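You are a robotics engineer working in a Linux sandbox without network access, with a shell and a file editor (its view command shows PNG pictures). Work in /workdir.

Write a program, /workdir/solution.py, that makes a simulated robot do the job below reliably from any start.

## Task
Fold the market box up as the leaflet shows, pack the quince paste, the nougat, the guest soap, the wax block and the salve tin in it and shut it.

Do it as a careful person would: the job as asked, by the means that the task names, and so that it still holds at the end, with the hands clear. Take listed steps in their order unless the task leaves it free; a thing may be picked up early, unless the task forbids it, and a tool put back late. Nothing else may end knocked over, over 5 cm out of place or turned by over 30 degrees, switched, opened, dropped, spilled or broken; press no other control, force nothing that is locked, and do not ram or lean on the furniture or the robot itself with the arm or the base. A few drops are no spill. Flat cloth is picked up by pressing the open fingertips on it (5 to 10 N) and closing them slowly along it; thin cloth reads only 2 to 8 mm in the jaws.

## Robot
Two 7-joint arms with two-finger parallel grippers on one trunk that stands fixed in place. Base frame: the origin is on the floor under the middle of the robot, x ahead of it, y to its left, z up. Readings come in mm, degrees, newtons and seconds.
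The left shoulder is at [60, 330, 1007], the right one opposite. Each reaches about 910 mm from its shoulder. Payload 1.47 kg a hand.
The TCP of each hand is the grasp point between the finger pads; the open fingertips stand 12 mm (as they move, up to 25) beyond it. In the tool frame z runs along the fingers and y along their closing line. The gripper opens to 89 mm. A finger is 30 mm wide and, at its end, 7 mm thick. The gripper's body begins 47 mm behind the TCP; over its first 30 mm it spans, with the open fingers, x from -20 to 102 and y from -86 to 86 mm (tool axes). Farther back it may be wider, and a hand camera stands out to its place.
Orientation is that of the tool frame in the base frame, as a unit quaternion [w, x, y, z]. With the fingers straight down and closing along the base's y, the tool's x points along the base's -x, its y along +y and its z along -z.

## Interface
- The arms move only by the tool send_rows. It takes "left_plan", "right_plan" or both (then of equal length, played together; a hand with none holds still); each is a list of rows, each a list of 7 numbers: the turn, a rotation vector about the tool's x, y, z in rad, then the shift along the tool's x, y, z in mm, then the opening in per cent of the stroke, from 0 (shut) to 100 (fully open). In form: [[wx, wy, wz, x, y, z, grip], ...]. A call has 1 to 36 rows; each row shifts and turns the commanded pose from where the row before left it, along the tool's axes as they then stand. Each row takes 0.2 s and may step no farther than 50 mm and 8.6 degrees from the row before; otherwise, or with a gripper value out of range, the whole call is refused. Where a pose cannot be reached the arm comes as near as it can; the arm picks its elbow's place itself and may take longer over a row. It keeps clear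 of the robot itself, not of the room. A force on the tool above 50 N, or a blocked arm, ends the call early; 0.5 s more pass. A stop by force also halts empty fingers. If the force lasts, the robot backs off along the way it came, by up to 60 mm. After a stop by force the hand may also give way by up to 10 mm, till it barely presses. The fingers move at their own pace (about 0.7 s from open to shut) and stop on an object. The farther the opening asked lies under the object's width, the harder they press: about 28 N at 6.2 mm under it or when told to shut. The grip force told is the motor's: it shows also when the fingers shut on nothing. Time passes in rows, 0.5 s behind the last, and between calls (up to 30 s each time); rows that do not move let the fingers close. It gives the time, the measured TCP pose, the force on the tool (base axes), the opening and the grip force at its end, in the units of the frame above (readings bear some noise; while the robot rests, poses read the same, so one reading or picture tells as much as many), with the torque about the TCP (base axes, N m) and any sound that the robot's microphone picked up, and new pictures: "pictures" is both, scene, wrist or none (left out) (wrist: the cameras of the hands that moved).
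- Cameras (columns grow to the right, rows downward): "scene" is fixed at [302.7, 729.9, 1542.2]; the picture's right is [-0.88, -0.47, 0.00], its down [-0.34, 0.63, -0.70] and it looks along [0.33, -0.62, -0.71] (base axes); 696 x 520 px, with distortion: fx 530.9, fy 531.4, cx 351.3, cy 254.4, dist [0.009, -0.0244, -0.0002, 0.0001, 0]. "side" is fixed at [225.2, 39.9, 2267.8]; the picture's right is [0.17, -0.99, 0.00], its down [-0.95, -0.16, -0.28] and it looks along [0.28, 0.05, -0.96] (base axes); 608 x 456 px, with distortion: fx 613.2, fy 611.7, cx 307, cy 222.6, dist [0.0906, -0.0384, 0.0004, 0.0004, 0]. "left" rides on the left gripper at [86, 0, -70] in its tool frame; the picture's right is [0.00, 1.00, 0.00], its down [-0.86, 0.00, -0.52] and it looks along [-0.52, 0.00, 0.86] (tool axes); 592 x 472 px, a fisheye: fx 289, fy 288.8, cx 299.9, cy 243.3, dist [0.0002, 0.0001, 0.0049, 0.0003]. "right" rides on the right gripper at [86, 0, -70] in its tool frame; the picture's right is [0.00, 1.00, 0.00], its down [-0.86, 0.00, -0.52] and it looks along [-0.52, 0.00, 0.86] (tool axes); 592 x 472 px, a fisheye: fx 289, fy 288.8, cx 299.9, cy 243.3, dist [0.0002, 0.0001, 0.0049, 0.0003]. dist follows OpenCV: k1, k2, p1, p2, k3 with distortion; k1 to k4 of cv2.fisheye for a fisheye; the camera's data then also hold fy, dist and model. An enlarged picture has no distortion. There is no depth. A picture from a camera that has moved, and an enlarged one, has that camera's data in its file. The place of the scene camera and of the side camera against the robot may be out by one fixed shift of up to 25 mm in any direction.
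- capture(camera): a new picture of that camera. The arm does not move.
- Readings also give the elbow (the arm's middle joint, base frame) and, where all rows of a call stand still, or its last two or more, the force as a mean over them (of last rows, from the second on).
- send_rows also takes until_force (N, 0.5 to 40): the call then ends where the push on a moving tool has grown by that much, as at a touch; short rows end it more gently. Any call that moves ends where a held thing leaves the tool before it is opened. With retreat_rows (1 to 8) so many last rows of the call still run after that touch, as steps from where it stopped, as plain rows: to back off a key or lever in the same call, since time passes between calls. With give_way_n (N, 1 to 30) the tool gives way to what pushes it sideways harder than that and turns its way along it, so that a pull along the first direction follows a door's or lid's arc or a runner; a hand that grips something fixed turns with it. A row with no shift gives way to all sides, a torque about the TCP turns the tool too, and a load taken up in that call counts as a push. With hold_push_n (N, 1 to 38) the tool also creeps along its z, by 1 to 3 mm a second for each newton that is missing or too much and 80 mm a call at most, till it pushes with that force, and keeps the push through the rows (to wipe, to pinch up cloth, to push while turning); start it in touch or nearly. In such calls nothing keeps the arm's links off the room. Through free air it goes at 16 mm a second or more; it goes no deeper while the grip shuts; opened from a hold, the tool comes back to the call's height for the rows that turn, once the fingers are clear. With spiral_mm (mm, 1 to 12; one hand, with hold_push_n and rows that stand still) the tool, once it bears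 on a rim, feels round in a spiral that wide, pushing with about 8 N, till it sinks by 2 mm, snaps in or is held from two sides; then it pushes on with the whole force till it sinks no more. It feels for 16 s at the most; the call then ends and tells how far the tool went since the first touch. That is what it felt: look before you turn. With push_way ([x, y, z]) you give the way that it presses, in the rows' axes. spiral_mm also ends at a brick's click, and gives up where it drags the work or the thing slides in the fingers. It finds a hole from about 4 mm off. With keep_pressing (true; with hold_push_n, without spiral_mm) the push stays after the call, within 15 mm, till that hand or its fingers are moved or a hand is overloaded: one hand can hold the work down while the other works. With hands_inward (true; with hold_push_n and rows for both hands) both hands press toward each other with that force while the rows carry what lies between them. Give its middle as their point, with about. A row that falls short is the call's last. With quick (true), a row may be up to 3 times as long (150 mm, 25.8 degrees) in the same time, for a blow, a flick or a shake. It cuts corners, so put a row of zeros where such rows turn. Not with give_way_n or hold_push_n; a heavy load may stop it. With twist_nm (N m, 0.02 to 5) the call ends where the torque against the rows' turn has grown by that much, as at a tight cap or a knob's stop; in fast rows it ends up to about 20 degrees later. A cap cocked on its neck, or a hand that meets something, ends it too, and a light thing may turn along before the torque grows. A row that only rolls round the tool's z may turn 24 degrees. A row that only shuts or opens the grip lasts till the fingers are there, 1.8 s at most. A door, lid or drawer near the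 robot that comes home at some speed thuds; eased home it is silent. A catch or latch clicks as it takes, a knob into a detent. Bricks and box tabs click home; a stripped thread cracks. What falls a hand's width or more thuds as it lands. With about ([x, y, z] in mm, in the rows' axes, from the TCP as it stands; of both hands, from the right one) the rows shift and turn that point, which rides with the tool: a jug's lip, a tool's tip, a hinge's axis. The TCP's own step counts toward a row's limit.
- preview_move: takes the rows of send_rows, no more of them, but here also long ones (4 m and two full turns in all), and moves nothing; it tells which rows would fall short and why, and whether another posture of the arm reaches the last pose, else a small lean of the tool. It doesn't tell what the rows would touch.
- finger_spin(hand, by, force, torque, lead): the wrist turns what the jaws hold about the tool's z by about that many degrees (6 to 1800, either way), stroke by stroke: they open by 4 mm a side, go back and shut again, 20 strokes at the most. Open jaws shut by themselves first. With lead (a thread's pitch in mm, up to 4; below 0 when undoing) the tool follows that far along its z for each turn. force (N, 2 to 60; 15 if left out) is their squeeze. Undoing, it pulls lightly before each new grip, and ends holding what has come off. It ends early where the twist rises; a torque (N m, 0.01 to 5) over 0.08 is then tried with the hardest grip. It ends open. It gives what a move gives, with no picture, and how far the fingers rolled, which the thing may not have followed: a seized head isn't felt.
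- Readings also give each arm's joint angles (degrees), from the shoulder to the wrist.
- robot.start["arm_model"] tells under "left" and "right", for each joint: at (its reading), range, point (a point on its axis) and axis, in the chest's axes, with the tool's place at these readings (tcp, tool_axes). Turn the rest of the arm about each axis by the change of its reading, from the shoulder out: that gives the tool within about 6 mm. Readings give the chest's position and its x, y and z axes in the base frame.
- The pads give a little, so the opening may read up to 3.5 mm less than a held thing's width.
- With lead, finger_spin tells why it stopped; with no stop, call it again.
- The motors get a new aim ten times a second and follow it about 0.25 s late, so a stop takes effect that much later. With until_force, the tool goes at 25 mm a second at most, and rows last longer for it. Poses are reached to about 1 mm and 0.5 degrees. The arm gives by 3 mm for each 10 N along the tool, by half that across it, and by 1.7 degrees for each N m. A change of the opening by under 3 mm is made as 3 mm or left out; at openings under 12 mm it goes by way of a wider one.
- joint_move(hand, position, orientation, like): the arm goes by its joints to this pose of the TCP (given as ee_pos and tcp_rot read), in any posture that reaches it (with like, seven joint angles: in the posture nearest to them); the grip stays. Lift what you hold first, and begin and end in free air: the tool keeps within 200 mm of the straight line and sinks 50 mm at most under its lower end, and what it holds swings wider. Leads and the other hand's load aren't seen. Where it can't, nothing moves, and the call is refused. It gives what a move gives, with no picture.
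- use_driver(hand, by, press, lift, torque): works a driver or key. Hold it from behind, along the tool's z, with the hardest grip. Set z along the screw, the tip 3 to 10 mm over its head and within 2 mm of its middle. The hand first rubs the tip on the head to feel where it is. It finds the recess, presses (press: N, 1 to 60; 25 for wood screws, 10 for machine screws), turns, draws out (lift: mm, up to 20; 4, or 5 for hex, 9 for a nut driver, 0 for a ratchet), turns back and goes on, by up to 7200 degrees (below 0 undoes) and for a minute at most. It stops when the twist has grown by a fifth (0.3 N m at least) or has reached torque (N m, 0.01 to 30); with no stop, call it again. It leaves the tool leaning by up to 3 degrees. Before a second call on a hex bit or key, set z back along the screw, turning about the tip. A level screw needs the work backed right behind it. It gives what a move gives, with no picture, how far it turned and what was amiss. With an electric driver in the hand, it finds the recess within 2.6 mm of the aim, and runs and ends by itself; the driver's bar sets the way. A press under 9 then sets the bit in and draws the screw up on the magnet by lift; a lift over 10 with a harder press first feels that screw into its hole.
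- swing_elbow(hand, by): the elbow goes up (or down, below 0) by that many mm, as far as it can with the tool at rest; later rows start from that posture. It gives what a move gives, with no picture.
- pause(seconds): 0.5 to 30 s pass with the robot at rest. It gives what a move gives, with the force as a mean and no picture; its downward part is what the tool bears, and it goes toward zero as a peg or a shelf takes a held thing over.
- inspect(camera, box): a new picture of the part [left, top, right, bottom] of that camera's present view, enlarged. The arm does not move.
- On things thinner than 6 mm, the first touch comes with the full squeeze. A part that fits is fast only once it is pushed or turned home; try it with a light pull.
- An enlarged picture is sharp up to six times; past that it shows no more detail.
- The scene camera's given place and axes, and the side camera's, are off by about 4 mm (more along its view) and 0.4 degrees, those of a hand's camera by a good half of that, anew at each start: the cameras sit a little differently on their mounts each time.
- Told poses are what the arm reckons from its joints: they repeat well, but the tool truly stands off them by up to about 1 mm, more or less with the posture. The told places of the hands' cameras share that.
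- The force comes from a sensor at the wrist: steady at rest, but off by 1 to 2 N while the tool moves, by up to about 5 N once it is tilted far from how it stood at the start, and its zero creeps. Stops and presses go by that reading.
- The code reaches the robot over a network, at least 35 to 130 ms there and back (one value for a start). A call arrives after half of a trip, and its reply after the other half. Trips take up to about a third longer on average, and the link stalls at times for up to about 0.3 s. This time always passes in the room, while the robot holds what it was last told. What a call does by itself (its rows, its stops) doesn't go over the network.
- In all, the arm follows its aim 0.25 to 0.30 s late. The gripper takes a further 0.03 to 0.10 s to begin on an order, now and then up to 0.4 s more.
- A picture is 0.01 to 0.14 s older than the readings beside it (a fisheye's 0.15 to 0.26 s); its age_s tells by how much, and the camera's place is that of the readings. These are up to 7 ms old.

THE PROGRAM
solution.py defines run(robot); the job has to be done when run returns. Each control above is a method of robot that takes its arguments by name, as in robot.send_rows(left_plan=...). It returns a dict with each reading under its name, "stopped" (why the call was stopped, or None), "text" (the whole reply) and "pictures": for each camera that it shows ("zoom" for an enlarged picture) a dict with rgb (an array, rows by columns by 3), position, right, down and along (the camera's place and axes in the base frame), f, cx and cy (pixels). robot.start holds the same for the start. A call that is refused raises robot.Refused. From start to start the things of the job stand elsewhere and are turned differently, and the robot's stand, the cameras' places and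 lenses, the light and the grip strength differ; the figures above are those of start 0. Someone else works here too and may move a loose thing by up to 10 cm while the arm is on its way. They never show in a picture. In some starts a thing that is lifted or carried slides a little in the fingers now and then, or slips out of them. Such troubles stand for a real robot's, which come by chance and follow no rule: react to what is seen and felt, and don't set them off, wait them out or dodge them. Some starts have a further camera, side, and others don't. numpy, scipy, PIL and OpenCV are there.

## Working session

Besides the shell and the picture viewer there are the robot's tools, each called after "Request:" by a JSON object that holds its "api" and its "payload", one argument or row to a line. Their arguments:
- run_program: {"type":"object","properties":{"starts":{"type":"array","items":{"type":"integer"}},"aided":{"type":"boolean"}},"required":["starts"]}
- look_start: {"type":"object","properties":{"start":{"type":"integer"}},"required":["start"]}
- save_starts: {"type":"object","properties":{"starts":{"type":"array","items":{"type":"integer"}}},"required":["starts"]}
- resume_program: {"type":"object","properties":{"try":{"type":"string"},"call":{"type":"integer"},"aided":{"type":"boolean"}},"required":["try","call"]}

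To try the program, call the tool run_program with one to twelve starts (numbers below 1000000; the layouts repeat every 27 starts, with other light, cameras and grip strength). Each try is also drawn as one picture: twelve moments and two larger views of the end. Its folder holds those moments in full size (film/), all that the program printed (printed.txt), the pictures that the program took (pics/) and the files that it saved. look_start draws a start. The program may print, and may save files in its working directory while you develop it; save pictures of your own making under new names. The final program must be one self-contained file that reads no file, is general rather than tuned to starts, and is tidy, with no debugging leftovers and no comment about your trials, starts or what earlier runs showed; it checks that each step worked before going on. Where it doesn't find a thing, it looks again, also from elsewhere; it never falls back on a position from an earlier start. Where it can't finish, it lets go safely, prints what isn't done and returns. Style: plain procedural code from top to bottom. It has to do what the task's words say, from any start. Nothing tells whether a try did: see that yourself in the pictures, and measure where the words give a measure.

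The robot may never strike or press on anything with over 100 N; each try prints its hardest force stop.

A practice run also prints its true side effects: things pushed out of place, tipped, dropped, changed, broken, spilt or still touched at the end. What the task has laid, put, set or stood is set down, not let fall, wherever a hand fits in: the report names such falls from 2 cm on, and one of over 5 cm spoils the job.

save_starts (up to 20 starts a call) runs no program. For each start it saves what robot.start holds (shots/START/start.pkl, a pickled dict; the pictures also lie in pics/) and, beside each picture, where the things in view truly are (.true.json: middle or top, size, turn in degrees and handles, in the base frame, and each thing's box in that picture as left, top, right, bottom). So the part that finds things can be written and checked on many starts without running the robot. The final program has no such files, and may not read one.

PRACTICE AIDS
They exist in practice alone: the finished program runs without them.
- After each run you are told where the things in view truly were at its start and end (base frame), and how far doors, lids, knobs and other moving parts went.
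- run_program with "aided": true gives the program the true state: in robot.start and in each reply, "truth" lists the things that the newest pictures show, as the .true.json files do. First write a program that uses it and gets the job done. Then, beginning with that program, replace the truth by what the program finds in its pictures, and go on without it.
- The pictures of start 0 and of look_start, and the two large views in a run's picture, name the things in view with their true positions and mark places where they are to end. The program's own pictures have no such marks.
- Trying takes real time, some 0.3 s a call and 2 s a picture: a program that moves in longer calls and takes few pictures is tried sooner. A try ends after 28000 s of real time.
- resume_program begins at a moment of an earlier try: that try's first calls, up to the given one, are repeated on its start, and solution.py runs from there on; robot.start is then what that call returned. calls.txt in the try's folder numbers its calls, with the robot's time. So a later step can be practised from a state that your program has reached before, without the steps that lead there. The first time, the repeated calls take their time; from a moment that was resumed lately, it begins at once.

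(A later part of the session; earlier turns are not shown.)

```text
The box is folded, packed and shut.

start 195: the program ran to its end; ended at 342 s after 209 calls; force stops 0; side effects: none; picture: runs/076_start195/film.png
truly, at the start (base frame, mm): market box middle [656.0, 75.0, 741.0], turned 27.0 degrees; quince paste middle [580.0, -202.0, 750.0], turned -120.0 degrees; market box inside top [656.0, 76.0, 742.0], turned 27.0 degrees; nougat middle [747.0, -216.0, 750.0], turned -113.0 degrees; guest soap middle [660.0, -256.0, 750.0], turned -81.0 degrees; wax block middle [583.0, 445.0, 750.0], turned -109.0 degrees; salve tin middle [841.0, 452.0, 750.0], turned -138.0 degrees; market box left lid wing middle [479.0, 199.0, 741.0], turned to 0.0 degrees (shut 90.0, open 0.0); market box left back ear middle [514.0, 109.0, 741.0], turned to 0.0 degrees (shut 90.0, open 0.0); market box left front ear middle [601.0, -62.0, 741.0], turned to -0.0 degrees (shut 90.0, open 0.0); market box lid middle [571.0, 242.0, 741.0], turned to 0.0 degrees (shut 90.0, open 0.0); market box lid flap middle [531.0, 319.0, 741.0], turned to 0.0 degrees (shut 90.0, open 0.0); market box back wall middle [613.0, 160.0, 741.0], turned to -0.0 degrees (shut 90.0, open 0.0); market box left side middle [557.0, 24.0, 741.0], turned to -0.0 degrees (shut 90.0, open 0.0); market box inner wall middle [726.0, -60.0, 741.0], turned to -0.0 degrees (shut 90.0, open 0.0); market box right lid wing middle [660.0, 291.0, 741.0], turned to 0.0 degrees (shut 90.0, open 0.0)
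truly, at the end (base frame, mm): market box middle [481.0, 40.0, 741.0], turned -90.0 degrees; quince paste middle [580.0, -202.0, 750.0], turned -120.0 degrees; market box inside top [482.0, 40.0, 742.0], turned -90.0 degrees; nougat middle [747.0, -216.0, 750.0], turned -113.0 degrees; guest soap middle [660.0, -256.0, 750.0], turned -81.0 degrees; wax block middle [583.0, 445.0, 750.0], turned -109.0 degrees; salve tin middle [841.0, 452.0, 750.0], turned -138.0 degrees; market box left side middle [481.0, 126.0, 767.0], turned to 91.5 degrees (shut 90.0, open 0.0); market box left front ear middle [413.0, 96.0, 766.0], turned to 89.6 degrees (shut 90.0, open 0.0); market box left lid wing middle [654.0, 142.0, 803.0], turned to 1.0 degrees (shut 90.0, open 0.0); market box left back ear middle [548.0, 98.0, 766.0], turned to 90.0 degrees (shut 90.0, open 0.0); market box wall top middle [413.0, 40.0, 792.0], turned to 84.1 degrees (shut 90.0, open 0.0); market box inner wall middle [416.0, 40.0, 767.0], turned to 95.1 degrees (shut 90.0, open 0.0); market box right side middle [481.0, -46.0, 767.0], turned to 88.9 degrees (shut 90.0, open 0.0); market box front wall middle [410.0, 40.0, 767.0], turned to 89.5 degrees (shut 90.0, open 0.0); market box right front ear middle [413.0, -17.0, 767.0], turned to 89.6 degrees (shut 90.0, open 0.0)
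truly, parts that move: market box left lid wing turns from 90 (shut) to 0 (open) degrees: 0 at the start, -0.1 to 1.4 on the way, 1 at the end; market box left back ear turns from 90 (shut) to 0 (open) degrees: 0 at the start, -5.6 to 167.3 on the way, 90 at the end; market box left front ear turns from 90 (shut) to 0 (open) degrees: -0 at the start, -5.6 to 170.9 on the way, 89.6 at the end; market box lid turns from 90 (shut) to 0 (open) degrees: 0 at the start, -0.6 to 3.8 on the way, -0.4 at the end; market box lid flap turns from 90 (shut) to 0 (open) degrees: 0 at the start, 0 to 0.1 on the way, 0.1 at the end; market box back wall turns from 90 (shut) to 0 (open) degrees: -0 at the start, -1.8 to 90.5 on the way, 31 at the end; market box left side turns from 90 (shut) to 0 (open) degrees: -0 at the start, -0 to 139.2 on the way, 91.5 at the end; market box inner wall turns from 90 (shut) to 0 (open) degrees: -0 at the start, -0.2 to 108.8 on the way, 95.1 at the end
A try was broken off: the tray is not where it was folded.
A try was broken off: the tray is not where it was folded.
Stopped: the back wall does not stay up. Not done: folding up the back wall, folding the lid's flap, folding the lid's wings, setting the box back on the table, packing the goods, shutting the box.

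start 198: the program ran to its end; ended at 527 s after 318 calls; force stops 0; side effects: none; picture: runs/076_start198/film.png
truly, at the start (base frame, mm): market box middle [629.0, 61.0, 741.0], turned 12.0 degrees; quince paste middle [844.0, -217.0, 750.0], turned -97.0 degrees; market box inside top [628.0, 62.0, 742.0], turned 12.0 degrees; nougat middle [632.0, -215.0, 750.0], turned 166.0 degrees; guest soap middle [761.0, -254.0, 750.0], turned 81.0 degrees; wax block middle [677.0, 453.0, 750.0], turned 51.0 degrees; salve tin middle [782.0, 305.0, 750.0], turned 178.0 degrees; market box left front ear middle [540.0, -58.0, 741.0], turned to -0.0 degrees (shut 90.0, open 0.0); market box inner wall middle [660.0, -88.0, 741.0], turned to -0.0 degrees (shut 90.0, open 0.0); market box wall top middle [655.0, -61.0, 741.0], turned to -0.0 degrees (shut 90.0, open 0.0); market box front wall middle [649.0, -33.0, 741.0], turned to -0.0 degrees (shut 90.0, open 0.0); market box left side middle [519.0, 37.0, 741.0], turned to -0.0 degrees (shut 90.0, open 0.0); market box right front ear middle [758.0, -11.0, 741.0], turned to -0.0 degrees (shut 90.0, open 0.0); market box left back ear middle [500.0, 131.0, 741.0], turned to 0.0 degrees (shut 90.0, open 0.0)
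truly, at the end (base frame, mm): market box middle [629.0, -18.0, 741.0], turned 0.0 degrees; quince paste middle [667.0, -47.0, 752.0], turned -1.0 degrees; market box inside top [629.0, -17.0, 742.0], turned 0.0 degrees; nougat middle [590.0, -46.0, 752.0], turned -1.0 degrees; guest soap middle [629.0, 11.0, 752.0], turned -91.0 degrees; wax block middle [577.0, 6.0, 752.0], turned 59.0 degrees; salve tin middle [682.0, 6.0, 752.0], turned 156.0 degrees; market box left front ear middle [572.0, -86.0, 766.0], turned to 89.6 degrees (shut 90.0, open 0.0); market box wall top middle [629.0, -86.0, 792.0], turned to 83.6 degrees (shut 90.0, open 0.0); market box front wall middle [629.0, -89.0, 767.0], turned to 89.5 degrees (shut 90.0, open 0.0); market box inner wall middle [629.0, -83.0, 768.0], turned to 95.5 degrees (shut 90.0, open 0.0); market box lid flap middle [629.0, -79.0, 771.0], turned to 87.4 degrees (shut 90.0, open 0.0); market box left back ear middle [571.0, 50.0, 766.0], turned to 89.5 degrees (shut 90.0, open 0.0); market box left side middle [543.0, -18.0, 767.0], turned to 90.1 degrees (shut 90.0, open 0.0); market box left lid wing middle [548.0, -15.0, 773.0], turned to 92.6 degrees (shut 90.0, open 0.0); market box back wall middle [630.0, 53.0, 767.0], turned to 87.6 degrees (shut 90.0, open 0.0)
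truly, parts that move: market box left front ear turns from 90 (shut) to 0 (open) degrees: -0 at the start, -4.1 to 168.6 on the way, 89.6 at the end; market box inner wall turns from 90 (shut) to 0 (open) degrees: -0 at the start, -0.1 to 107.2 on the way, 95.5 at the end; market box wall top turns from 90 (shut) to 0 (open) degrees: -0 at the start, -0.2 to 99.6 on the way, 83.6 at the end; market box front wall turns from 90 (shut) to 0 (open) degrees: -0 at the start, -0.7 to 90.8 on the way, 89.5 at the end; market box left side turns from 90 (shut) to 0 (open) degrees: -0 at the start, -4.4 to 138.2 on the way, 90.1 at the end; market box right front ear turns from 90 (shut) to 0 (open) degrees: -0 at the start, -4.8 to 170.4 on the way, 89.6 at the end; market box left back ear turns from 90 (shut) to 0 (open) degrees: 0 at the start, -4.1 to 170.9 on the way, 89.5 at the end; market box lid flap turns from 90 (shut) to 0 (open) degrees: 0 at the start, 0 to 105.3 on the way, 87.4 at the end
The box is folded, packed and shut.

start 199: the program ran to its end; ended at 296 s after 186 calls; force stops 0; side effects: none; picture: runs/076_start199/film.png
truly, at the start (base frame, mm): market box middle [639.0, -112.0, 741.0], turned -3.0 degrees; quince paste middle [496.0, -286.0, 750.0], turned -117.0 degrees; market box inside top [640.0, -110.0, 742.0], turned -3.0 degrees; nougat middle [603.0, -422.0, 750.0], turned 12.0 degrees; guest soap middle [598.0, -340.0, 750.0], turned -175.0 degrees; wax block middle [639.0, 272.0, 750.0], turned -41.0 degrees; salve tin middle [524.0, 319.0, 750.0], turned 171.0 degrees; market box left lid wing middle [550.0, 85.0, 741.0], turned to 0.0 degrees (shut 90.0, open 0.0); market box left back ear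 middle [534.0, -10.0, 741.0], turned to 0.0 degrees (shut 90.0, open 0.0); market box lid flap middle [656.0, 162.0, 741.0], turned to 0.0 degrees (shut 90.0, open 0.0); market box lid middle [651.0, 75.0, 741.0], turned to 0.0 degrees (shut 90.0, open 0.0); market box left front ear middle [522.0, -202.0, 741.0], turned to -0.0 degrees (shut 90.0, open 0.0); market box inner wall middle [630.0, -263.0, 741.0], turned to -0.0 degrees (shut 90.0, open 0.0); market box back wall middle [645.0, -16.0, 741.0], turned to -0.0 degrees (shut 90.0, open 0.0); market box left side middle [528.0, -105.0, 741.0], turned to -0.0 degrees (shut 90.0, open 0.0); market box wall top middle [632.0, -236.0, 741.0], turned to -0.0 degrees (shut 90.0, open 0.0)
truly, at the end (base frame, mm): market box middle [480.0, 17.0, 741.0], turned -88.0 degrees; quince paste middle [527.0, -501.0, 750.0], turned 155.0 degrees; market box inside top [482.0, 17.0, 743.0], turned -88.0 degrees; nougat middle [603.0, -422.0, 750.0], turned 12.0 degrees; guest soap middle [598.0, -340.0, 750.0], turned -175.0 degrees; wax block middle [639.0, 272.0, 750.0], turned -41.0 degrees; salve tin middle [524.0, 319.0, 750.0], turned 171.0 degrees; market box left side middle [477.0, 111.0, 765.0], turned to 71.8 degrees (shut 90.0, open 0.0); market box left front ear middle [409.0, 82.0, 774.0], turned to 87.0 degrees (shut 90.0, open 0.0); market box right side middle [483.0, -77.0, 765.0], turned to 71.4 degrees (shut 90.0, open 0.0); market box left back ear middle [547.0, 87.0, 774.0], turned to 87.5 degrees (shut 90.0, open 0.0); market box right front ear middle [413.0, -51.0, 774.0], turned to 87.6 degrees (shut 90.0, open 0.0); market box right back ear middle [549.0, -49.0, 774.0], turned to 92.0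 degrees (shut 90.0, open 0.0); market box inner wall middle [391.0, 15.0, 791.0], turned to 56.7 degrees (shut 90.0, open 0.0); market box wall top middle [370.0, 14.0, 775.0], turned to 53.9 degrees (shut 90.0, open 0.0); market box left lid wing middle [668.0, 124.0, 742.0], turned to 1.3 degrees (shut 90.0, open 0.0)
truly, parts that move: market box left lid wing turns from 90 (shut) to 0 (open) degrees: 0 at the start, -0.2 to 1.4 on the way, 1.3 at the end; market box left back ear turns from 90 (shut) to 0 (open) degrees: 0 at the start, -6.2 to 168.4 on the way, 87.5 at the end; market box lid flap turns from 90 (shut) to 0 (open) degrees: 0 at the start, 0 to 0 on the way, 0 at the end; market box lid turns from 90 (shut) to 0 (open) degrees: 0 at the start, -0.1 to 0.2 on the way, 0.1 at the end; market box left front ear turns from 90 (shut) to 0 (open) degrees: -0 at the start, -6.2 to 168.2 on the way, 87 at the end; market box inner wall turns from 90 (shut) to 0 (open) degrees: -0 at the start, -0 to 109.3 on the way, 56.7 at the end; market box back wall turns from 90 (shut) to 0 (open) degrees: -0 at the start, -2.4 to 0.9 on the way, -0.1 at the end; market box left side turns from 90 (shut) to 0 (open) degrees: -0 at the start, -0 to 139.3 on the way, 71.8 at the end
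A try was broken off: the box is not to be seen.
Stopped: the inner wall's tabs do not click home. Not done: folding and locking the front wall, folding up the back wall, folding the lid's flap, folding the lid's wings, setting the box back on the table, packing the goods, shutting the box.

start 200: the program ran to its end; ended at 510 s after 298 calls; force stops 0; side effects: none; picture: runs/076_start200/film.png
truly, at the start (base frame, mm): market box middle [490.0, -111.0, 741.0], turned 12.0 degrees; quince paste middle [719.0, -424.0, 750.0], turned -180.0 degrees; market box inside top [490.0, -109.0, 742.0], turned 12.0 degrees; nougat middle [677.0, -297.0, 750.0], turned 27.0 degrees; guest soap middle [630.0, -427.0, 750.0], turned -119.0 degrees; wax block middle [499.0, 371.0, 750.0], turned -34.0 degrees; salve tin middle [502.0, 265.0, 750.0], turned -16.0 degrees; market box right lid wing middle [550.0, 97.0, 741.0], turned to 0.0 degrees (shut 90.0, open 0.0); market box lid middle [451.0, 73.0, 741.0], turned to -0.0 degrees (shut 90.0, open 0.0); market box right back ear middle [579.0, 6.0, 741.0], turned to 0.0 degrees (shut 90.0, open 0.0); market box lid flap middle [433.0, 158.0, 741.0], turned to 0.0 degrees (shut 90.0, open 0.0); market box back wall middle [470.0, -17.0, 741.0], turned to -0.0 degrees (shut 90.0, open 0.0); market box left front ear middle [401.0, -229.0, 741.0], turned to -0.0 degrees (shut 90.0, open 0.0); market box left lid wing middle [351.0, 55.0, 741.0], turned to 0.0 degrees (shut 90.0, open 0.0); market box left side middle [381.0, -134.0, 741.0], turned to -0.0 degrees (shut 90.0, open 0.0); market box front wall middle [510.0, -205.0, 741.0], turned to -0.0 degrees (shut 90.0, open 0.0)
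truly, at the end (base frame, mm): market box middle [476.0, -18.0, 741.0], turned 0.0 degrees; quince paste middle [514.0, -45.0, 752.0], turned 0.0 degrees; market box inside top [476.0, -16.0, 742.0], turned 0.0 degrees; nougat middle [437.0, -48.0, 752.0], turned -178.0 degrees; guest soap middle [476.0, 12.0, 752.0], turned 90.0 degrees; wax block middle [422.0, 9.0, 752.0], turned -61.0 degrees; salve tin middle [526.0, 9.0, 752.0], turned 5.0 degrees; market box wall top middle [475.0, -86.0, 792.0], turned to 84.7 degrees (shut 90.0, open 0.0); market box left front ear middle [418.0, -85.0, 766.0], turned to 89.6 degrees (shut 90.0, open 0.0); market box front wall middle [475.0, -89.0, 767.0], turned to 89.5 degrees (shut 90.0, open 0.0); market box inner wall middle [475.0, -83.0, 767.0], turned to 94.5 degrees (shut 90.0, open 0.0); market box lid flap middle [475.0, -79.0, 771.0], turned to 87.6 degrees (shut 90.0, open 0.0); market box right front ear middle [532.0, -86.0, 767.0], turned to 89.6 degrees (shut 90.0, open 0.0); market box back wall middle [476.0, 54.0, 767.0], turned to 87.6 degrees (shut 90.0, open 0.0); market box left back ear middle [417.0, 50.0, 766.0], turned to 90.1 degrees (shut 90.0, open 0.0); market box right back ear middle [535.0, 49.0, 767.0], turned to 90.3 degrees (shut 90.0, open 0.0)
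truly, parts that move: market box right lid wing turns from 90 (shut) to 0 (open) degrees: 0 at the start, 0 to 172 on the way, 93 at the end; market box lid turns from 90 (shut) to 0 (open) degrees: -0 at the start, -0.7 to 92.2 on the way, 92.2 at the end; market box right back ear turns from 90 (shut) to 0 (open) degrees: 0 at the start, -4.2 to 169.2 on the way, 90.3 at the end; market box lid flap turns from 90 (shut) to 0 (open) degrees: 0 at the start, 0 to 102.8 on the way, 87.6 at the end; market box back wall turns from 90 (shut) to 0 (open) degrees: -0 at the start, -1.7 to 90.5 on the way, 87.6 at the end; market box left front ear turns from 90 (shut) to 0 (open) degrees: -0 at the start, -8.1 to 169.2 on the way, 89.6 at the end; market box left lid wing turns from 90 (shut) to 0 (open) degrees: 0 at the start, -0.1 to 172 on the way, 93 at the end; market box left side turns from 90 (shut) to 0 (open) degrees: -0 at the start, -4.3 to 139.1 on the way, 89.9 at the end
The box is folded, packed and shut.

start 201: the program ran to its end; ended at 606 s after 359 calls; force stops 1, the hardest at 50 N; side effects: none; picture: runs/076_start201/film.png
truly, at the start (base frame, mm): market box middle [653.0, 74.0, 741.0], turned 31.0 degrees; quince paste middle [563.0, -210.0, 750.0], turned 101.0 degrees; market box inside top [652.0, 75.0, 742.0], turned 31.0 degrees; nougat middle [693.0, -190.0, 750.0], turned 17.0 degrees; guest soap middle [697.0, -341.0, 750.0], turned 135.0 degrees; wax block middle [899.0, 391.0, 750.0], turned 7.0 degrees; salve tin middle [586.0, 478.0, 750.0], turned 147.0 degrees; market box left front ear middle [607.0, -67.0, 741.0], turned to -0.0 degrees (shut 90.0, open 0.0); market box left side middle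 [557.0, 16.0, 741.0], turned to 0.0 degrees (shut 90.0, open 0.0); market box left lid wing middle [467.0, 185.0, 741.0], turned to 0.0 degrees (shut 90.0, open 0.0); market box left back ear middle [508.0, 98.0, 741.0], turned to 0.0 degrees (shut 90.0, open 0.0); market box lid middle [556.0, 234.0, 741.0], turned to -0.0 degrees (shut 90.0, open 0.0); market box lid flap middle [511.0, 309.0, 741.0], turned to 0.0 degrees (shut 90.0, open 0.0); market box front wall middle [702.0, -9.0, 741.0], turned to -0.0 degrees (shut 90.0, open 0.0); market box back wall middle [603.0, 156.0, 741.0], turned to -0.0 degrees (shut 90.0, open 0.0); market box wall top middle [717.0, -33.0, 741.0], turned to -0.0 degrees (shut 90.0, open 0.0)
truly, at the end (base frame, mm): market box middle [620.0, -17.0, 741.0], turned 0.0 degrees; quince paste middle [659.0, -47.0, 752.0], turned -1.0 degrees; market box inside top [620.0, -15.0, 742.0], turned 0.0 degrees; nougat middle [580.0, -46.0, 752.0], turned 180.0 degrees; guest soap middle [621.0, 12.0, 752.0], turned -89.0 degrees; wax block middle [570.0, 6.0, 752.0], turned -4.0 degrees; salve tin middle [673.0, 6.0, 752.0], turned 135.0 degrees; market box left front ear middle [563.0, -85.0, 766.0], turned to 89.6 degrees (shut 90.0, open 0.0); market box wall top middle [620.0, -85.0, 792.0], turned to 84.1 degrees (shut 90.0, open 0.0); market box front wall middle [620.0, -87.0, 767.0], turned to 89.5 degrees (shut 90.0, open 0.0); market box left back ear middle [562.0, 51.0, 766.0], turned to 89.5 degrees (shut 90.0, open 0.0); market box inner wall middle [620.0, -81.0, 767.0], turned to 95.0 degrees (shut 90.0, open 0.0); market box lid flap middle [620.0, -77.0, 772.0], turned to 87.7 degrees (shut 90.0, open 0.0); market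 box left side middle [534.0, -17.0, 767.0], turned to 90.1 degrees (shut 90.0, open 0.0); market box left lid wing middle [539.0, -14.0, 773.0], turned to 93.5 degrees (shut 90.0, open 0.0); market box back wall middle [620.0, 55.0, 767.0], turned to 87.6 degrees (shut 90.0, open 0.0)
truly, parts that move: market box left front ear turns from 90 (shut) to 0 (open) degrees: -0 at the start, -3.8 to 169.5 on the way, 89.6 at the end; market box left side turns from 90 (shut) to 0 (open) degrees: 0 at the start, -7.7 to 138 on the way, 90.1 at the end; market box left lid wing turns from 90 (shut) to 0 (open) degrees: 0 at the start, -0.1 to 172 on the way, 93.5 at the end; market box left back ear turns from 90 (shut) to 0 (open) degrees: 0 at the start, -3.8 to 170.9 on the way, 89.5 at the end; market box lid turns from 90 (shut) to 0 (open) degrees: -0 at the start, -0.8 to 92 on the way, 92 at the end; market box lid flap turns from 90 (shut) to 0 (open) degrees: 0 at the start, 0 to 106.8 on the way, 87.7 at the end; market box front wall turns from 90 (shut) to 0 (open) degrees: -0 at the start, -0.8 to 90.9 on the way, 89.5 at the end; market box back wall turns from 90 (shut) to 0 (open) degrees: -0 at the start, -1.7 to 90.5 on the way, 87.6 at the end
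A try was broken off: stopped in row 2 (right hand): the force on the tool passed its limit at 50 N (the readings are from after the stop); the commanded pose is now the measured one.
The box is folded, packed and shut.

start 204: the program ran to its end; ended at 523 s after 319 calls; force stops 0; side effects: none; picture: runs/076_start204/film.png
truly, at the start (base frame, mm): market box middle [636.0, 13.0, 741.0], turned -9.0 degrees; quince paste middle [613.0, -247.0, 750.0], turned -86.0 degrees; market box inside top [636.0, 15.0, 742.0], turned -9.0 degrees; nougat middle [833.0, -278.0, 750.0], turned -165.0 degrees; guest soap middle [782.0, -146.0, 750.0], turned -180.0 degrees; wax block middle [539.0, 431.0, 750.0], turned -140.0 degrees; salve tin middle [747.0, 363.0, 750.0], turned 43.0 degrees; market box left lid wing middle [566.0, 218.0, 741.0], turned to 0.0 degrees (shut 90.0, open 0.0); market box left back ear middle [541.0, 125.0, 741.0], turned to 0.0 degrees (shut 90.0, open 0.0); market box left front ear middle [511.0, -65.0, 741.0], turned to -0.0 degrees (shut 90.0, open 0.0); market box inner wall middle [612.0, -137.0, 741.0], turned to -0.0 degrees (shut 90.0, open 0.0); market box left side middle [526.0, 31.0, 741.0], turned to -0.0 degrees (shut 90.0, open 0.0); market box wall top middle [616.0, -109.0, 741.0], turned to -0.0 degrees (shut 90.0, open 0.0); market box lid middle [666.0, 198.0, 741.0], turned to 0.0 degrees (shut 90.0, open 0.0); market box front wall middle [621.0, -81.0, 741.0], turned to -0.0 degrees (shut 90.0, open 0.0); market box back wall middle [651.0, 108.0, 741.0], turned to -0.0 degrees (shut 90.0, open 0.0)
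truly, at the end (base frame, mm): market box middle [574.0, -17.0, 741.0], turned -1.0 degrees; quince paste middle [612.0, -46.0, 752.0], turned -1.0 degrees; market box inside top [574.0, -15.0, 742.0], turned -1.0 degrees; nougat middle [535.0, -48.0, 752.0], turned 2.0 degrees; guest soap middle [575.0, 11.0, 752.0], turned 89.0 degrees; wax block middle [522.0, 9.0, 752.0], turned -121.0 degrees; salve tin middle [628.0, 6.0, 752.0], turned 42.0 degrees; market box left front ear middle [516.0, -84.0, 766.0], turned to 89.6 degrees (shut 90.0, open 0.0); market box wall top middle [573.0, -85.0, 792.0], turned to 84.6 degrees (shut 90.0, open 0.0); market box front wall middle [573.0, -88.0, 767.0], turned to 89.5 degrees (shut 90.0, open 0.0); market box inner wall middle [573.0, -81.0, 767.0], turned to 94.5 degrees (shut 90.0, open 0.0); market box lid flap middle [573.0, -77.0, 771.0], turned to 87.3 degrees (shut 90.0, open 0.0); market box left back ear middle [516.0, 52.0, 766.0], turned to 89.5 degrees (shut 90.0, open 0.0); market box back wall middle [575.0, 55.0, 767.0], turned to 87.6 degrees (shut 90.0, open 0.0); market box right front ear middle [631.0, -85.0, 767.0], turned to 89.6 degrees (shut 90.0, open 0.0); market box left lid wing middle [492.0, -13.0, 772.0], turned to 92.3 degrees (shut 90.0, open 0.0)
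truly, parts that move: market box left lid wing turns from 90 (shut) to 0 (open) degrees: 0 at the start, -0.1 to 172 on the way, 92.3 at the end; market box left back ear turns from 90 (shut) to 0 (open) degrees: 0 at the start, -3.9 to 170.2 on the way, 89.5 at the end; market box left front ear turns from 90 (shut) to 0 (open) degrees: -0 at the start, -4 to 169.4 on the way, 89.6 at the end; market box inner wall turns from 90 (shut) to 0 (open) degrees: -0 at the start, -0.1 to 107.9 on the way, 94.5 at the end; market box left side turns from 90 (shut) to 0 (open) degrees: -0 at the start, -0 to 138.1 on the way, 89.9 at the end; market box wall top turns from 90 (shut) to 0 (open) degrees: -0 at the start, -0.2 to 99.4 on the way, 84.6 at the end; market box lid turns from 90 (shut) to 0 (open) degrees: 0 at the start, -1 to 92.4 on the way, 92.4 at the end; market box front wall turns from 90 (shut) to 0 (open) degrees: -0 at the start, -0.8 to 90.9 on the way, 89.5 at the end
The box is folded, packed and shut.

start 205: the program ran to its end; ended at 485 s after 289 calls; force stops 0; side effects: none; picture: runs/076_start205/film.png
truly, at the start (base frame, mm): market box middle [594.0, -73.0, 741.0], turned -24.0 degrees; quince paste middle [839.0, -330.0, 750.0], turned -139.0 degrees; market box inside top [594.0, -71.0, 742.0], turned -24.0 degrees; nougat middle [530.0, -299.0, 750.0], turned -125.0 degrees; guest soap middle [677.0, -277.0, 750.0], turned 114.0 degrees; wax block middle [535.0, 409.0, 750.0], turned -63.0 degrees; salve tin middle [719.0, 276.0, 750.0], turned 70.0 degrees; market box left lid wing middle [579.0, 143.0, 741.0], turned to 0.0 degrees (shut 90.0, open 0.0); market box left back ear middle [531.0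, 60.0, 741.0], turned to 0.0 degrees (shut 90.0, open 0.0); market box left front ear middle [453.0, -116.0, 741.0], turned to -0.0 degrees (shut 90.0, open 0.0); market box inner wall middle [532.0, -211.0, 741.0], turned to -0.0 degrees (shut 90.0, open 0.0); market box lid middle [670.0, 99.0, 741.0], turned to 0.0 degrees (shut 90.0, open 0.0); market box wall top middle [543.0, -186.0, 741.0], turned to -0.0 degrees (shut 90.0, open 0.0); market box lid flap middle [706.0, 178.0, 741.0], turned to 0.0 degrees (shut 90.0, open 0.0); market box front wall middle [555.0, -160.0, 741.0], turned to -0.0 degrees (shut 90.0, open 0.0); market box left side middle [492.0, -27.0, 741.0], turned to -0.0 degrees (shut 90.0, open 0.0)
truly, at the end (base frame, mm): market box middle [576.0, -19.0, 741.0], turned 0.0 degrees; quince paste middle [616.0, -47.0, 752.0], turned -1.0 degrees; market box inside top [576.0, -17.0, 742.0], turned 0.0 degrees; nougat middle [537.0, -45.0, 752.0], turned -1.0 degrees; guest soap middle [578.0, 12.0, 752.0], turned -91.0 degrees; salve tin middle [628.0, 4.0, 752.0], turned 76.0 degrees; market box left front ear middle [519.0, -87.0, 766.0], turned to 89.6 degrees (shut 90.0, open 0.0); market box wall top middle [576.0, -87.0, 792.0], turned to 83.4 degrees (shut 90.0, open 0.0); market box front wall middle [576.0, -90.0, 767.0], turned to 89.5 degrees (shut 90.0, open 0.0); market box inner wall middle [576.0, -84.0, 768.0], turned to 95.7 degrees (shut 90.0, open 0.0); market box lid flap middle [576.0, -80.0, 771.0], turned to 87.5 degrees (shut 90.0, open 0.0); market box left back ear middle [518.0, 49.0, 766.0], turned to 89.5 degrees (shut 90.0, open 0.0); market box right front ear middle [633.0, -87.0, 767.0], turned to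 89.6 degrees (shut 90.0, open 0.0); market box back wall middle [576.0, 53.0, 767.0], turned to 87.6 degrees (shut 90.0, open 0.0); market box left lid wing middle [494.0, -15.0, 773.0], turned to 92.3 degrees (shut 90.0, open 0.0); market box left side middle [490.0, -19.0, 767.0], turned to 89.9 degrees (shut 90.0, open 0.0)
truly, parts that move: market box left lid wing turns from 90 (shut) to 0 (open) degrees: 0 at the start, -0.2 to 172 on the way, 92.3 at the end; market box left back ear turns from 90 (shut) to 0 (open) degrees: 0 at the start, -4.3 to 168.4 on the way, 89.5 at the end; market box left front ear turns from 90 (shut) to 0 (open) degrees: -0 at the start, -4.3 to 170.8 on the way, 89.6 at the end; market box inner wall turns from 90 (shut) to 0 (open) degrees: -0 at the start, -0 to 107.8 on the way, 95.7 at the end; market box lid turns from 90 (shut) to 0 (open) degrees: 0 at the start, -0.9 to 92.3 on the way, 92.3 at the end; market box wall top turns from 90 (shut) to 0 (open) degrees: -0 at the start, -0.1 to 99.7 on the way, 83.4 at the end; market box lid flap turns from 90 (shut) to 0 (open) degrees: 0 at the start, 0 to 102.7 on the way, 87.5 at the end; market box front wall turns from 90 (shut) to 0 (open) degrees: -0 at the start, -0.7 to 91.1 on the way, 89.5 at the end
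The box is folded, packed and shut.

start 206: the program ran to its end; ended at 560 s after 329 calls; force stops 0; side effects: none; picture: runs/076_start206/film.png
truly, at the start (base frame, mm): market box middle [629.0, 45.0, 741.0], turned -3.0 degrees; quince paste middle [658.0, -265.0, 750.0], turned -93.0 degrees; market box inside top [629.0, 47.0, 742.0], turned -3.0 degrees; nougat middle [710.0, -386.0, 750.0], turned -15.0 degrees; guest soap middle [869.0, -343.0, 750.0], turned 30.0 degrees; wax block middle [700.0, 416.0, 750.0], turned 117.0 degrees; salve tin middle [849.0, 282.0, 750.0], turned 55.0 degrees; market box left back ear middle [523.0, 147.0, 741.0], turned to 0.0 degrees (shut 90.0, open 0.0); market box left side middle [518.0, 52.0, 741.0], turned to -0.0 degrees (shut 90.0, open 0.0); market box left lid wing middle [539.0, 242.0, 741.0], turned to 0.0 degrees (shut 90.0, open 0.0); market box left front ear middle [512.0, -45.0, 741.0], turned to -0.0 degrees (shut 90.0, open 0.0); market box back wall middle [635.0, 141.0, 741.0], turned to -0.0 degrees (shut 90.0, open 0.0); market box lid middle [640.0, 232.0, 741.0], turned to 0.0 degrees (shut 90.0, open 0.0); market box front wall middle [623.0, -51.0, 741.0], turned to -0.0 degrees (shut 90.0, open 0.0); market box lid flap middle [645.0, 320.0, 741.0], turned to 0.0 degrees (shut 90.0, open 0.0); market box wall top middle [622.0, -79.0, 741.0], turned to -0.0 degrees (shut 90.0, open 0.0)
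truly, at the end (base frame, mm): market box middle [626.0, -16.0, 741.0], turned -1.0 degrees; quince paste middle [665.0, -46.0, 752.0], turned 0.0 degrees; market box inside top [626.0, -14.0, 742.0], turned -1.0 degrees; nougat middle [588.0, -48.0, 752.0], turned -179.0 degrees; guest soap middle [625.0, 13.0, 752.0], turned -91.0 degrees; wax block middle [573.0, 10.0, 752.0], turned 119.0 degrees; salve tin middle [678.0, 7.0, 752.0], turned 59.0 degrees; market box left front ear middle [568.0, -83.0, 766.0], turned to 89.6 degrees (shut 90.0, open 0.0); market box wall top middle [625.0, -84.0, 792.0], turned to 84.3 degrees (shut 90.0, open 0.0); market box front wall middle [625.0, -86.0, 767.0], turned to 89.5 degrees (shut 90.0, open 0.0); market box left back ear middle [568.0, 53.0, 766.0], turned to 89.5 degrees (shut 90.0, open 0.0); market box inner wall middle [625.0, -80.0, 767.0], turned to 94.8 degrees (shut 90.0, open 0.0); market box lid flap middle [625.0, -76.0, 770.0], turned to 87.2 degrees (shut 90.0, open 0.0); market box back wall middle [627.0, 56.0, 767.0], turned to 87.6 degrees (shut 90.0, open 0.0); market box left side middle [540.0, -15.0, 767.0], turned to 90.1 degrees (shut 90.0, open 0.0); market box left lid wing middle [545.0, -12.0, 772.0], turned to 93.2 degrees (shut 90.0, open 0.0)
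truly, parts that move: market box left back ear turns from 90 (shut) to 0 (open) degrees: 0 at the start, -2.9 to 171.1 on the way, 89.5 at the end; market box left side turns from 90 (shut) to 0 (open) degrees: -0 at the start, -1.6 to 137.3 on the way, 90.1 at the end; market box left lid wing turns from 90 (shut) to 0 (open) degrees: 0 at the start, -0.1 to 172 on the way, 93.2 at the end; market box left front ear turns from 90 (shut) to 0 (open) degrees: -0 at the start, -5.1 to 168.4 on the way, 89.6 at the end; market box back wall turns from 90 (shut) to 0 (open) degrees: -0 at the start, -1.7 to 90.5 on the way, 87.6 at the end; market box lid turns from 90 (shut) to 0 (open) degrees: 0 at the start, -0.9 to 92.6 on the way, 92.6 at the end; market box front wall turns from 90 (shut) to 0 (open) degrees: -0 at the start, -0.7 to 91 on the way, 89.5 at the end; market box lid flap turns from 90 (shut) to 0 (open) degrees: 0 at the start, 0 to 105 on the way, 87.2 at the end
The box is folded, packed and shut.

start 208: the program ran to its end; ended at 555 s after 325 calls; force stops 0; side effects: none; picture: runs/076_start208/film.png
truly, at the start (base frame, mm): market box middle [621.0, -9.0, 741.0], turned 26.0 degrees; quince paste middle [510.0, -193.0, 750.0], turned -177.0 degrees; market box inside top [620.0, -8.0, 742.0], turned 26.0 degrees; nougat middle [686.0, -346.0, 750.0], turned 116.0 degrees; guest soap middle [569.0, -293.0, 750.0], turned -152.0 degrees; wax block middle [625.0, 350.0, 750.0], turned 13.0 degrees; salve tin middle [791.0, 230.0, 750.0], turned 83.0 degrees; market box left front ear middle [564.0, -146.0, 741.0], turned to -0.0 degrees (shut 90.0, open 0.0); market box left side middle [521.0, -59.0,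 741.0], turned to -0.0 degrees (shut 90.0, open 0.0); market box left back ear middle [479.0, 27.0, 741.0], turned to 0.0 degrees (shut 90.0, open 0.0); market box front wall middle [663.0, -95.0, 741.0], turned to -0.0 degrees (shut 90.0, open 0.0); market box wall top middle [676.0, -120.0, 741.0], turned to -0.0 degrees (shut 90.0, open 0.0); market box inner wall middle [688.0, -145.0, 741.0], turned to -0.0 degrees (shut 90.0, open 0.0); market box left lid wing middle [445.0, 117.0, 741.0], turned to 0.0 degrees (shut 90.0, open 0.0); market box back wall middle [578.0, 77.0, 741.0], turned to -0.0 degrees (shut 90.0, open 0.0)
truly, at the end (base frame, mm): market box middle [576.0, -16.0, 741.0], turned 0.0 degrees; quince paste middle [615.0, -46.0, 752.0], turned 1.0 degrees; market box inside top [576.0, -15.0, 742.0], turned 0.0 degrees; nougat middle [537.0, -43.0, 752.0], turned -1.0 degrees; guest soap middle [577.0, 13.0, 752.0], turned 90.0 degrees; wax block middle [523.0, 9.0, 752.0], turned -1.0 degrees; salve tin middle [627.0, 7.0, 752.0], turned 89.0 degrees; market box left front ear middle [519.0, -84.0, 766.0], turned to 89.6 degrees (shut 90.0, open 0.0); market box wall top middle [576.0, -84.0, 792.0], turned to 84.1 degrees (shut 90.0, open 0.0); market box front wall middle [576.0, -87.0, 767.0], turned to 89.5 degrees (shut 90.0, open 0.0); market box inner wall middle [576.0, -81.0, 767.0], turned to 95.0 degrees (shut 90.0, open 0.0); market box lid flap middle [576.0, -77.0, 772.0], turned to 87.7 degrees (shut 90.0, open 0.0); market box left back ear middle [517.0, 52.0, 766.0], turned to 89.5 degrees (shut 90.0, open 0.0); market box back wall middle [576.0, 56.0, 767.0], turned to 87.5 degrees (shut 90.0, open 0.0); market box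 right front ear middle [633.0, -84.0, 767.0], turned to 89.6 degrees (shut 90.0, open 0.0); market box left lid wing middle [494.0, -13.0, 773.0], turned to 92.7 degrees (shut 90.0, open 0.0)
truly, parts that move: market box left front ear turns from 90 (shut) to 0 (open) degrees: -0 at the start, -5.2 to 169.8 on the way, 89.6 at the end; market box left side turns from 90 (shut) to 0 (open) degrees: -0 at the start, -0 to 138.9 on the way, 90.1 at the end; market box left back ear turns from 90 (shut) to 0 (open) degrees: 0 at the start, -5.2 to 169.5 on the way, 89.5 at the end; market box front wall turns from 90 (shut) to 0 (open) degrees: -0 at the start, -0.8 to 91.1 on the way, 89.5 at the end; market box wall top turns from 90 (shut) to 0 (open) degrees: -0 at the start, -0.2 to 99.2 on the way, 84.1 at the end; market box inner wall turns from 90 (shut) to 0 (open) degrees: -0 at the start, -0.1 to 107.9 on the way, 95 at the end; market box left lid wing turns from 90 (shut) to 0 (open) degrees: 0 at the start, -0.1 to 172 on the way, 92.7 at the end; market box back wall turns from 90 (shut) to 0 (open) degrees: -0 at the start, -1.8 to 90.5 on the way, 87.5 at the end
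The box is folded, packed and shut.
```

```bash
cd /workdir; cat tools/cm.py | head -30; ls runs/076_start195/pics/*.png | tail -14 | xargs -n1 basename | tr '\n' ' '; echo; ls runs/076_start199/pics/*.png | tail -14 | xargs -n1 basename | tr '\n' ' '; echo; cat tools/crop.py; cat tools/lg.sh; grep -n "^def " src/b_see.py
```

```text
import sys,os,re
d='runs/'+sys.argv[1]; a,b=int(sys.argv[2]),int(sys.argv[3])
pics=sorted(f[:-4] for f in os.listdir(d+'/pics') if f.endswith('png') and not f.startswith('000'))
k=0;out=[];t0=0
for l in open(d+'/calls.txt'):
    w=l.split(); n=int(w[0]); t=float(w[1]); s='%d:%.1f'%(n,t-t0); t0=t
    if w[3]=='capture': s='%d[%s]'%(n,pics[k]); k+=1
    elif w[3]!='send_rows': s+=w[3][0]
    if a<=n<=b: out.append(s)
print(' '.join(out))
178_right.png 197_right.png 202_right.png 208_left.png 209_right.png 214_left.png 215_right.png 217_left.png 218_right.png 223_left.png 224_right.png 227_left.png 228_right.png 239_right.png 
104_right.png 114_left.png 121_left.png 134_right.png 140_right.png 161_right.png 178_right.png 184_left.png 185_right.png 205_right.png 210_left.png 211_right.png 214_left.png 215_right.png 
import sys,cv2,numpy as np
# crop.py x0 y0 x1 y1 cols width files...
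x0,y0,x1,y1,cols,w=map(int,sys.argv[1:7]); ims=[]
for f in sys.argv[7:]:
    im=cv2.imread(f)[y0:y1,x0:x1]; im=cv2.resize(im,None,fx=w/im.shape[1],fy=w/im.shape[1],interpolation=cv2.INTER_CUBIC)
    cv2.putText(im,f.split('/')[-1][:-4],(4,16),0,0.5,(0,255,255),1); ims.append(im)
while len(ims)%cols: ims.append(ims[0]*0)
cv2.imwrite('/workdir/view/a.png',np.vstack([np.hstack(ims[i:i+cols]) for i in range(0,len(ims),cols)]))
#!/bin/bash
# lg.sh run from-step [width]: the log from a step on, without tracebacks
awk -v s="STEP $2 " 'index($0,s){p=1} p' $(ls -d /workdir/runs/$1* | head -1)/log.txt | grep -v '^  File\|^    \|^Traceback\|^<run\|withdraw\|^Stopped' | sed 's/ F\[-\?[01],-\?[01],-\?[01]\]//g; s/ g0.0//g; s/ tilt0//; s/stopped in row/row/; s/stops so far: [0-9]*, the hardest at [0-9]* N//' | cut -c1-${3:-165}
4:def camera(view, errors=None):
10:def pixels(view, local):
19:def project(view, points, errors=None):
24:def sample(image, uv):
30:def pose(hand, reply=None):
36:def other(hand):
40:def make_view(hand, reply):
66:def visible(view, points):
77:def grid(x0, x1, y0, y1, step, height=0):
83:def tones(view, points):
98:def plan_view(views, points):
109:def model_edges(view, angles, names):
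139:def place_edges(chosen, angles, box, table):
149:def across(view, points, normals, tangents):
156:def edge_steps(view, uv, way, reach):
167:def fit_box(views, names, hinges=(), reaches=(8, 4, 2.5, 2), calibrate=False):
222:def carried_by(hinge):
230:def scan_hinge(views, hinge):
245:def search_box(views):
265:def find_blank(views):
291:def edge_x(y):
296:def find_edge(views):
318:def map_table(views):
335:def room(points):
344:def block(length, width):
348:def regular(corners, radius):
370:def colour_mask(name, tone):
377:def outside_silhouette(outline, skirt, points, place, eye):
386:def spot_good(name, view, points):
420:def find_goods(views, names, points):
```

```bash
cd /workdir && sed -n 36,264p src/b_see.py; P=runs/076_start195/pics; python3 tools/crop.py 0 0 592 472 3 460 $P/197_right.png $P/202_right.png $P/208_left.png $P/209_right.png $P/217_left.png $P/218_right.png; python3 tools/cm.py 076_start195 165 209; python3 tools/cm.py 076_start199 135 186
```

```text
def other(hand):
    return HANDS[hand == 'left']


def make_view(hand, reply):
    """A hand camera's picture, with what the robot itself hides in it."""
    view = dict(reply['pictures'][hand], hand=hand)
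    view['position'] = vec(*view['position'])
    view['axes'] = np.column_stack([view['right'], view['down'], view['along']])
    view['log'] = np.log(view['rgb'].astype(np.float32) + 4)
    height, width = view['rgb'].shape[:2]
    clear = np.zeros((height, width), np.uint8)
    cv2.circle(clear, (int(view['cx']), int(view['cy'])), int(view['f'] * 1.0), 1, -1)
    p, R = pose(hand, reply)
    steps = np.stack(np.meshgrid(*[np.linspace(0, 1, 5)] * 3), -1).reshape(-1, 3)
    for low, high in hand_blocks(reply[hand + '_finger_gap']):
        local = ((low - 1.5 + steps * (high - low + 3)) @ R.T + p - view['position']) @ view['axes']
        cv2.fillConvexPoly(clear, cv2.convexHull(pixels(view, local).astype(np.int32)), 0)
    clear[:3] = clear[-3:] = 0
    view['clear'] = clear
    p, R = pose(other(hand), reply)
    gap = reply[other(hand) + '_finger_gap']
    wrist, elbow = p - 247 * R[:, 2], vec(*reply[other(hand) + '_elbow'])
    view['arm'] = [(p + R @ (0, s * y, z), r) for s in (-1, 1)
                   for y, z, r in ((gap / 2 + 3, 12, 20), (gap / 2 + 7, -12, 24), (gap / 2 + 15, -40, 40))]
    view['arm'] += [(p + R @ (0, 0, -z), 62) for z in (90, 130, 170, 210)] + [(p + R @ (90, 0, -85), 35)]
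    view['arm'] += [(wrist + (elbow - wrist) * s, 75) for s in np.linspace(0, 1, 7)]
    return view


def visible(view, points):
    """Which points are in the picture and not behind the robot."""
    seen = sample(view['clear'].astype(np.float32), project(view, points)) > .99
    rays = points - view['position']
    length = np.linalg.norm(rays, axis=-1)
    for centre, radius in view['arm']:
        along = np.clip(rays @ (centre - view['position']) / length ** 2, 0, 1)
        seen &= np.linalg.norm(along[..., None] * rays + view['position'] - centre, axis=-1) > radius
    return seen


def grid(x0, x1, y0, y1, step, height=0):
    """Points of a level plane; rows run along x and columns along y."""
    x, y = np.meshgrid(np.arange(x0, x1, step), np.arange(y0, y1, step), indexing='ij')
    return np.stack([x, y, np.full(x.shape, S['table'] + height)], -1).astype(float)


def tones(view, points):
    """Brightness, redness and yellowness at points, as logarithms against the table's wood."""
    if 'wood' not in view:
        near = edge_x(0) + 20 if 'edge' in S else 540
        spots = grid(near, 1000, -450, 550, 12)
        bare = room(spots) > 5 if 'room' in S else spots[..., 0] < near + 260
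        values = sample(view['log'], project(view, spots))[visible(view, spots) & bare]
        if len(values) < 30:
            raise Stuck('the table is not in view')
        low, high = np.percentile(values[:, 1], [15, 50])
        view['wood'] = np.median(values[(values[:, 1] >= low) & (values[:, 1] <= high)], 0)
    r, g, b = np.moveaxis(sample(view['log'], project(view, points)) - view['wood'], -1, 0)
    return np.stack([g, r - g, g - b], -1)


def plan_view(views, points):
    """The views' tones merged at the points, the nearer camera counting more, and where any view saw."""
    total, weight = 0, 0
    for view in views:
        w = visible(view, points) * (400 / np.linalg.norm(points - view['position'], axis=-1)) ** 8
        total, weight = total + w[..., None] * tones(view, points), weight + w
    return total / (weight[..., None] + 1e-12), weight > 0


# ---------------------------------------------------------------- finding the box

def model_edges(view, angles, names):
    """The named panels' edge points that the view sees, as {name: (flat points, flat normals)}."""
    places = folded(angles)
    eye = L(view['position'])
    chosen = {}
    for name in names:
        R, t = places[name]
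        points, normals, free = EDGES[name]
        children = [n for n in PANELS if PANELS[n][0] == name] + [name] * (name != 'base')
        for child in children:
            _, point, axis, _ = PANELS[child]
            on_hinge = abs((points[:, :2] - point) @ (axis[1], -axis[0])) < 1
            free = free | on_hinge & (abs(angles.get(child, 0)) > 40)
        if abs((R @ (0, 0, 1))[2]) < .9:
            free = free | ~on_blank(points[:, :2] + 1.5 * normals[:, :2])
        facing = unit(eye - points @ R.T - t) @ R[:, 2]
        points = points + np.outer(np.sign(facing), (0, 0, .9))
        placed = points @ R.T + t
        seen = free & visible(view, W(placed))
        for cover, (Q, u) in places.items():
            if cover != name:
                a, b = (eye - u) @ Q, (placed - u) @ Q
                crossing = a[2] / (a[2] - b[:, 2] + 1e-9)
                hit = (crossing > 0) & (crossing < 1) & (abs(b[:, 2]) > 1.5)
                seen &= ~(hit & inside(PANELS[cover][3], a + crossing[:, None] * (b - a)))
        if seen.any():
            chosen[name] = (points[seen], normals[seen])
    return chosen


def place_edges(chosen, angles, box, table):
    """Base-frame points and normals of chosen edges."""
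    places = folded(angles)
    points = np.vstack([p @ places[n][0].T + places[n][1] for n, (p, _) in chosen.items()])
    normals = np.vstack([v @ places[n][0].T for n, (_, v) in chosen.items()])
    tangents = np.vstack([np.cross(v, (0, 0, 1)) @ places[n][0].T for n, (_, v) in chosen.items()])
    R = rz(box[2])
    return points @ R.T + (box[0], box[1], table), normals @ R.T, tangents @ R.T


def across(view, points, normals, tangents):
    """Picture places of edge points and the picture directions that lead across the edge, off the card."""
    uv = project(view, points)
    way = unit(project(view, points + tangents) - uv)[:, ::-1] * (1, -1)
    return uv, way * np.where(((project(view, points + normals) - uv) * way).sum(1) < 0, -1, 1)[:, None]


def edge_steps(view, uv, way, reach):
    """Offsets along each way, and how steeply the brightness falls there."""
    offsets = np.arange(-reach - 2, reach + 2.1, .5)
    line = uv[:, None] + offsets[:, None] * way[:, None]
    aside = way[:, None, ::-1] * (1, -1)
    green = view['rgb'][..., 1].astype(np.float32)
    profile = sum(sample(green, line + k * aside) for k in (-1.2, 0, 1.2)) / 3 + 8
    fall = (profile[:, 2:-6] + profile[:, 3:-5] - profile[:, 5:-3] - profile[:, 6:-2])
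    return offsets[4:-4], fall / (profile[:, :-8] + profile[:, 8:])


def fit_box(views, names, hinges=(), reaches=(8, 4, 2.5, 2), calibrate=False):
    """Move the box's model, with the named hinges, onto the edges in the views. Gives the share that is found."""
    angles = S['angles']
    prior = np.r_[S['box'], 0, [angles.get(h, 0) for h in hinges]]
    spread = np.r_[30, 30, 15, .5, [12] * len(hinges)]
    now = prior.copy()
    if calibrate:
        now = np.r_[now, S['table'], S['mount']['left'], S['mount']['right']]
        prior = np.r_[prior, S['table'], np.zeros(12)]
        spread = np.r_[spread, S['table doubt'], ([2] * 3 + [.25] * 3) * 2]

    def unpack(v):
        bent = dict(angles, **dict(zip(hinges, v[4:])))
        if calibrate:
            return v[:3], bent, v[-13], {'left': v[-12:-6], 'right': v[-6:]}
        return v[:3], bent, S['table'], S['mount']

    def misses(v):
        box, bent, table, mount = unpack(v)
        parts = [((project(view, place_edges(chosen, bent, box, table)[0], mount) - target) * way).sum(1) + v[3]
                 for view, chosen, target, way, *_ in matches]
        return np.concatenate(parts)

    def residuals(v):
        return np.r_[misses(v) * weights, (v - prior) / spread * 1.5]

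    share = 0
    for reach in reaches:
        matches = []
        for view in views:
            chosen = model_edges(view, angles, names)
            if chosen:
                edges = place_edges(chosen, angles, S['box'], S['table'])
                uv, way = across(view, *edges)
                offsets, fall = edge_steps(view, uv, way, reach)
                flat = edges[0][:, 2] < S['table'] + 3
                fall = np.where(flat[:, None], fall, np.maximum(fall, -.7 * fall))
                best = (np.minimum(fall, .2) + .1 * fall - .06 * (offsets / reach) ** 2).argmax(1)
                near = np.maximum(fall, 0) ** 4 * (abs(offsets - offsets[best, None]) < 1.3) + 1e-12
                shift = (near * offsets).sum(1) / near.sum(1)
                strength = np.clip((fall[np.arange(len(best)), best] - .03) / .07, 0, 1)
                near = np.maximum(view['f'] * 1.4 / np.linalg.norm(edges[0] - view['position'], axis=1), 1.2)
                matches.append((view, chosen, uv + way * shift[:, None], way, strength, near))
        if sum(len(m[2]) for m in matches) < 20:
            return 0
        strength = np.concatenate([m[4] for m in matches])
        for scale in (reach, reach / 2, max(.5, reach / 4)):
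            weights = strength / np.sqrt(1 + (misses(now) / scale) ** 2)
            now = least_squares(residuals, now, method='lm', x_scale=spread, max_nfev=3 * len(now) + 4).x
        S['box'], bent, S['table'], S['mount'] = unpack(now)
        angles.update(bent)
        share = np.mean((abs(misses(now)) < np.concatenate([m[5] for m in matches])) & (strength > .3))
    return share


def carried_by(hinge):
    """A panel and all the panels that turn with it."""
    names = [hinge]
    for name, (parent, *_) in PANELS.items():
        names += [name] * (parent in names)
    return names


def scan_hinge(views, hinge):
    """The angle, out of all that a hinge may have, at which the views best show the edges that turn with it."""
    scores = []
    for a in range(0, 121, 2):
        angles, found = dict(S['angles'], **{hinge: a}), [[]]
        for view in views:
            chosen = model_edges(view, angles, carried_by(hinge))
            if chosen:
                _, fall = edge_steps(view, *across(view, *place_edges(chosen, angles, S['box'], S['table'])), 3)
                found.append(np.clip((np.maximum(fall, -.7 * fall).max(1) - .03) / .1, 0, 1))
        found = np.concatenate(found)
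        scores.append(((found - .35).sum() / np.sqrt(len(found) + 10), a))
    return max(scores)[1]


def search_box(views):
    """Search around the box's last place for where its outline stands out light from the table."""
    shifts = np.stack(np.meshgrid(*[np.arange(-126, 127, 6.)] * 2, [0]), -1).reshape(-1, 1, 3)
    chosen = [model_edges(view, S['angles'], PANELS) for view in views]
    found = []
    for turn in range(-30, 31, 3):
        score = np.zeros(len(shifts))
        for view, edges in zip(views, chosen):
            if edges:
                turned = S['box'] + (0, 0, turn)
                points, normals, _ = (v[::3] for v in place_edges(edges, S['angles'], turned, S['table']))
                light = np.where(view['clear'], cv2.GaussianBlur(view['log'][..., 1], (0, 0), 2), np.nan)
                light = np.pad(light[:-1, :-1].astype(np.float32), ((0, 1), (0, 1)), constant_values=np.nan)
                inner, outer = (sample(light, project(view, points + s * normals + shifts)) for s in (-5, 5))
                score += np.clip(np.nan_to_num(inner - outer) * (outer > 0), -.4, .4).sum(1)
        found.append((score.max(), *shifts[score.argmax(), 0, :2], turn))
    S['box'] = S['box'] + max(found)[1:]
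    return fit_box(views, PANELS, reaches=(12, 8, 4, 2.5, 2))


165:1.6 166[197_right] 167:1.1 168:1.1 169:1.7 170:0.9 171[202_right] 172:1.6 173:1.0 174:3.7 175:1.2p 176[208_left] 177[209_right] 178:1.7 179:0.9 180:4.0 181:2.1j 182[214_left] 183[215_right] 184:4.2 185[217_left] 186[218_right] 187:1.8 188:0.8 189:4.3 190[223_left] 191[224_right] 192:4.4 193:1.3p 194[227_left] 195[228_right] 196:2.3 197:1.3 198:1.2 199:1.6 200:1.2 201:2.2 202:1.8 203:1.1 204:3.3 205[239_right] 206:2.4 207:6.3 208:1.4 209:2.4
135:1.0 136:1.7 137:0.9 138:1.3 139:1.2 140:1.1 141:1.0 142:1.8 143:1.6 144:1.3 145:1.1 146:1.7 147:1.5 148[178_right] 149:1.8 150:1.4 151:1.0 152:1.7 153:1.3j 154[184_left] 155[185_right] 156:2.1 157:1.9 158:1.2 159:1.3 160:0.9 161:1.8 162:0.7 163:0.8 164:1.2 165:1.1 166:1.0 167:2.5 168:2.9 169:1.3 170:1.0 171:1.6 172:1.1 173[205_right] 174:1.3 175:1.6 176:1.0 177:1.9 178[210_left] 179[211_right] 180:3.9 181[214_left] 182[215_right] 183:4.4 184:2.7 185:1.4 186:2.7
```

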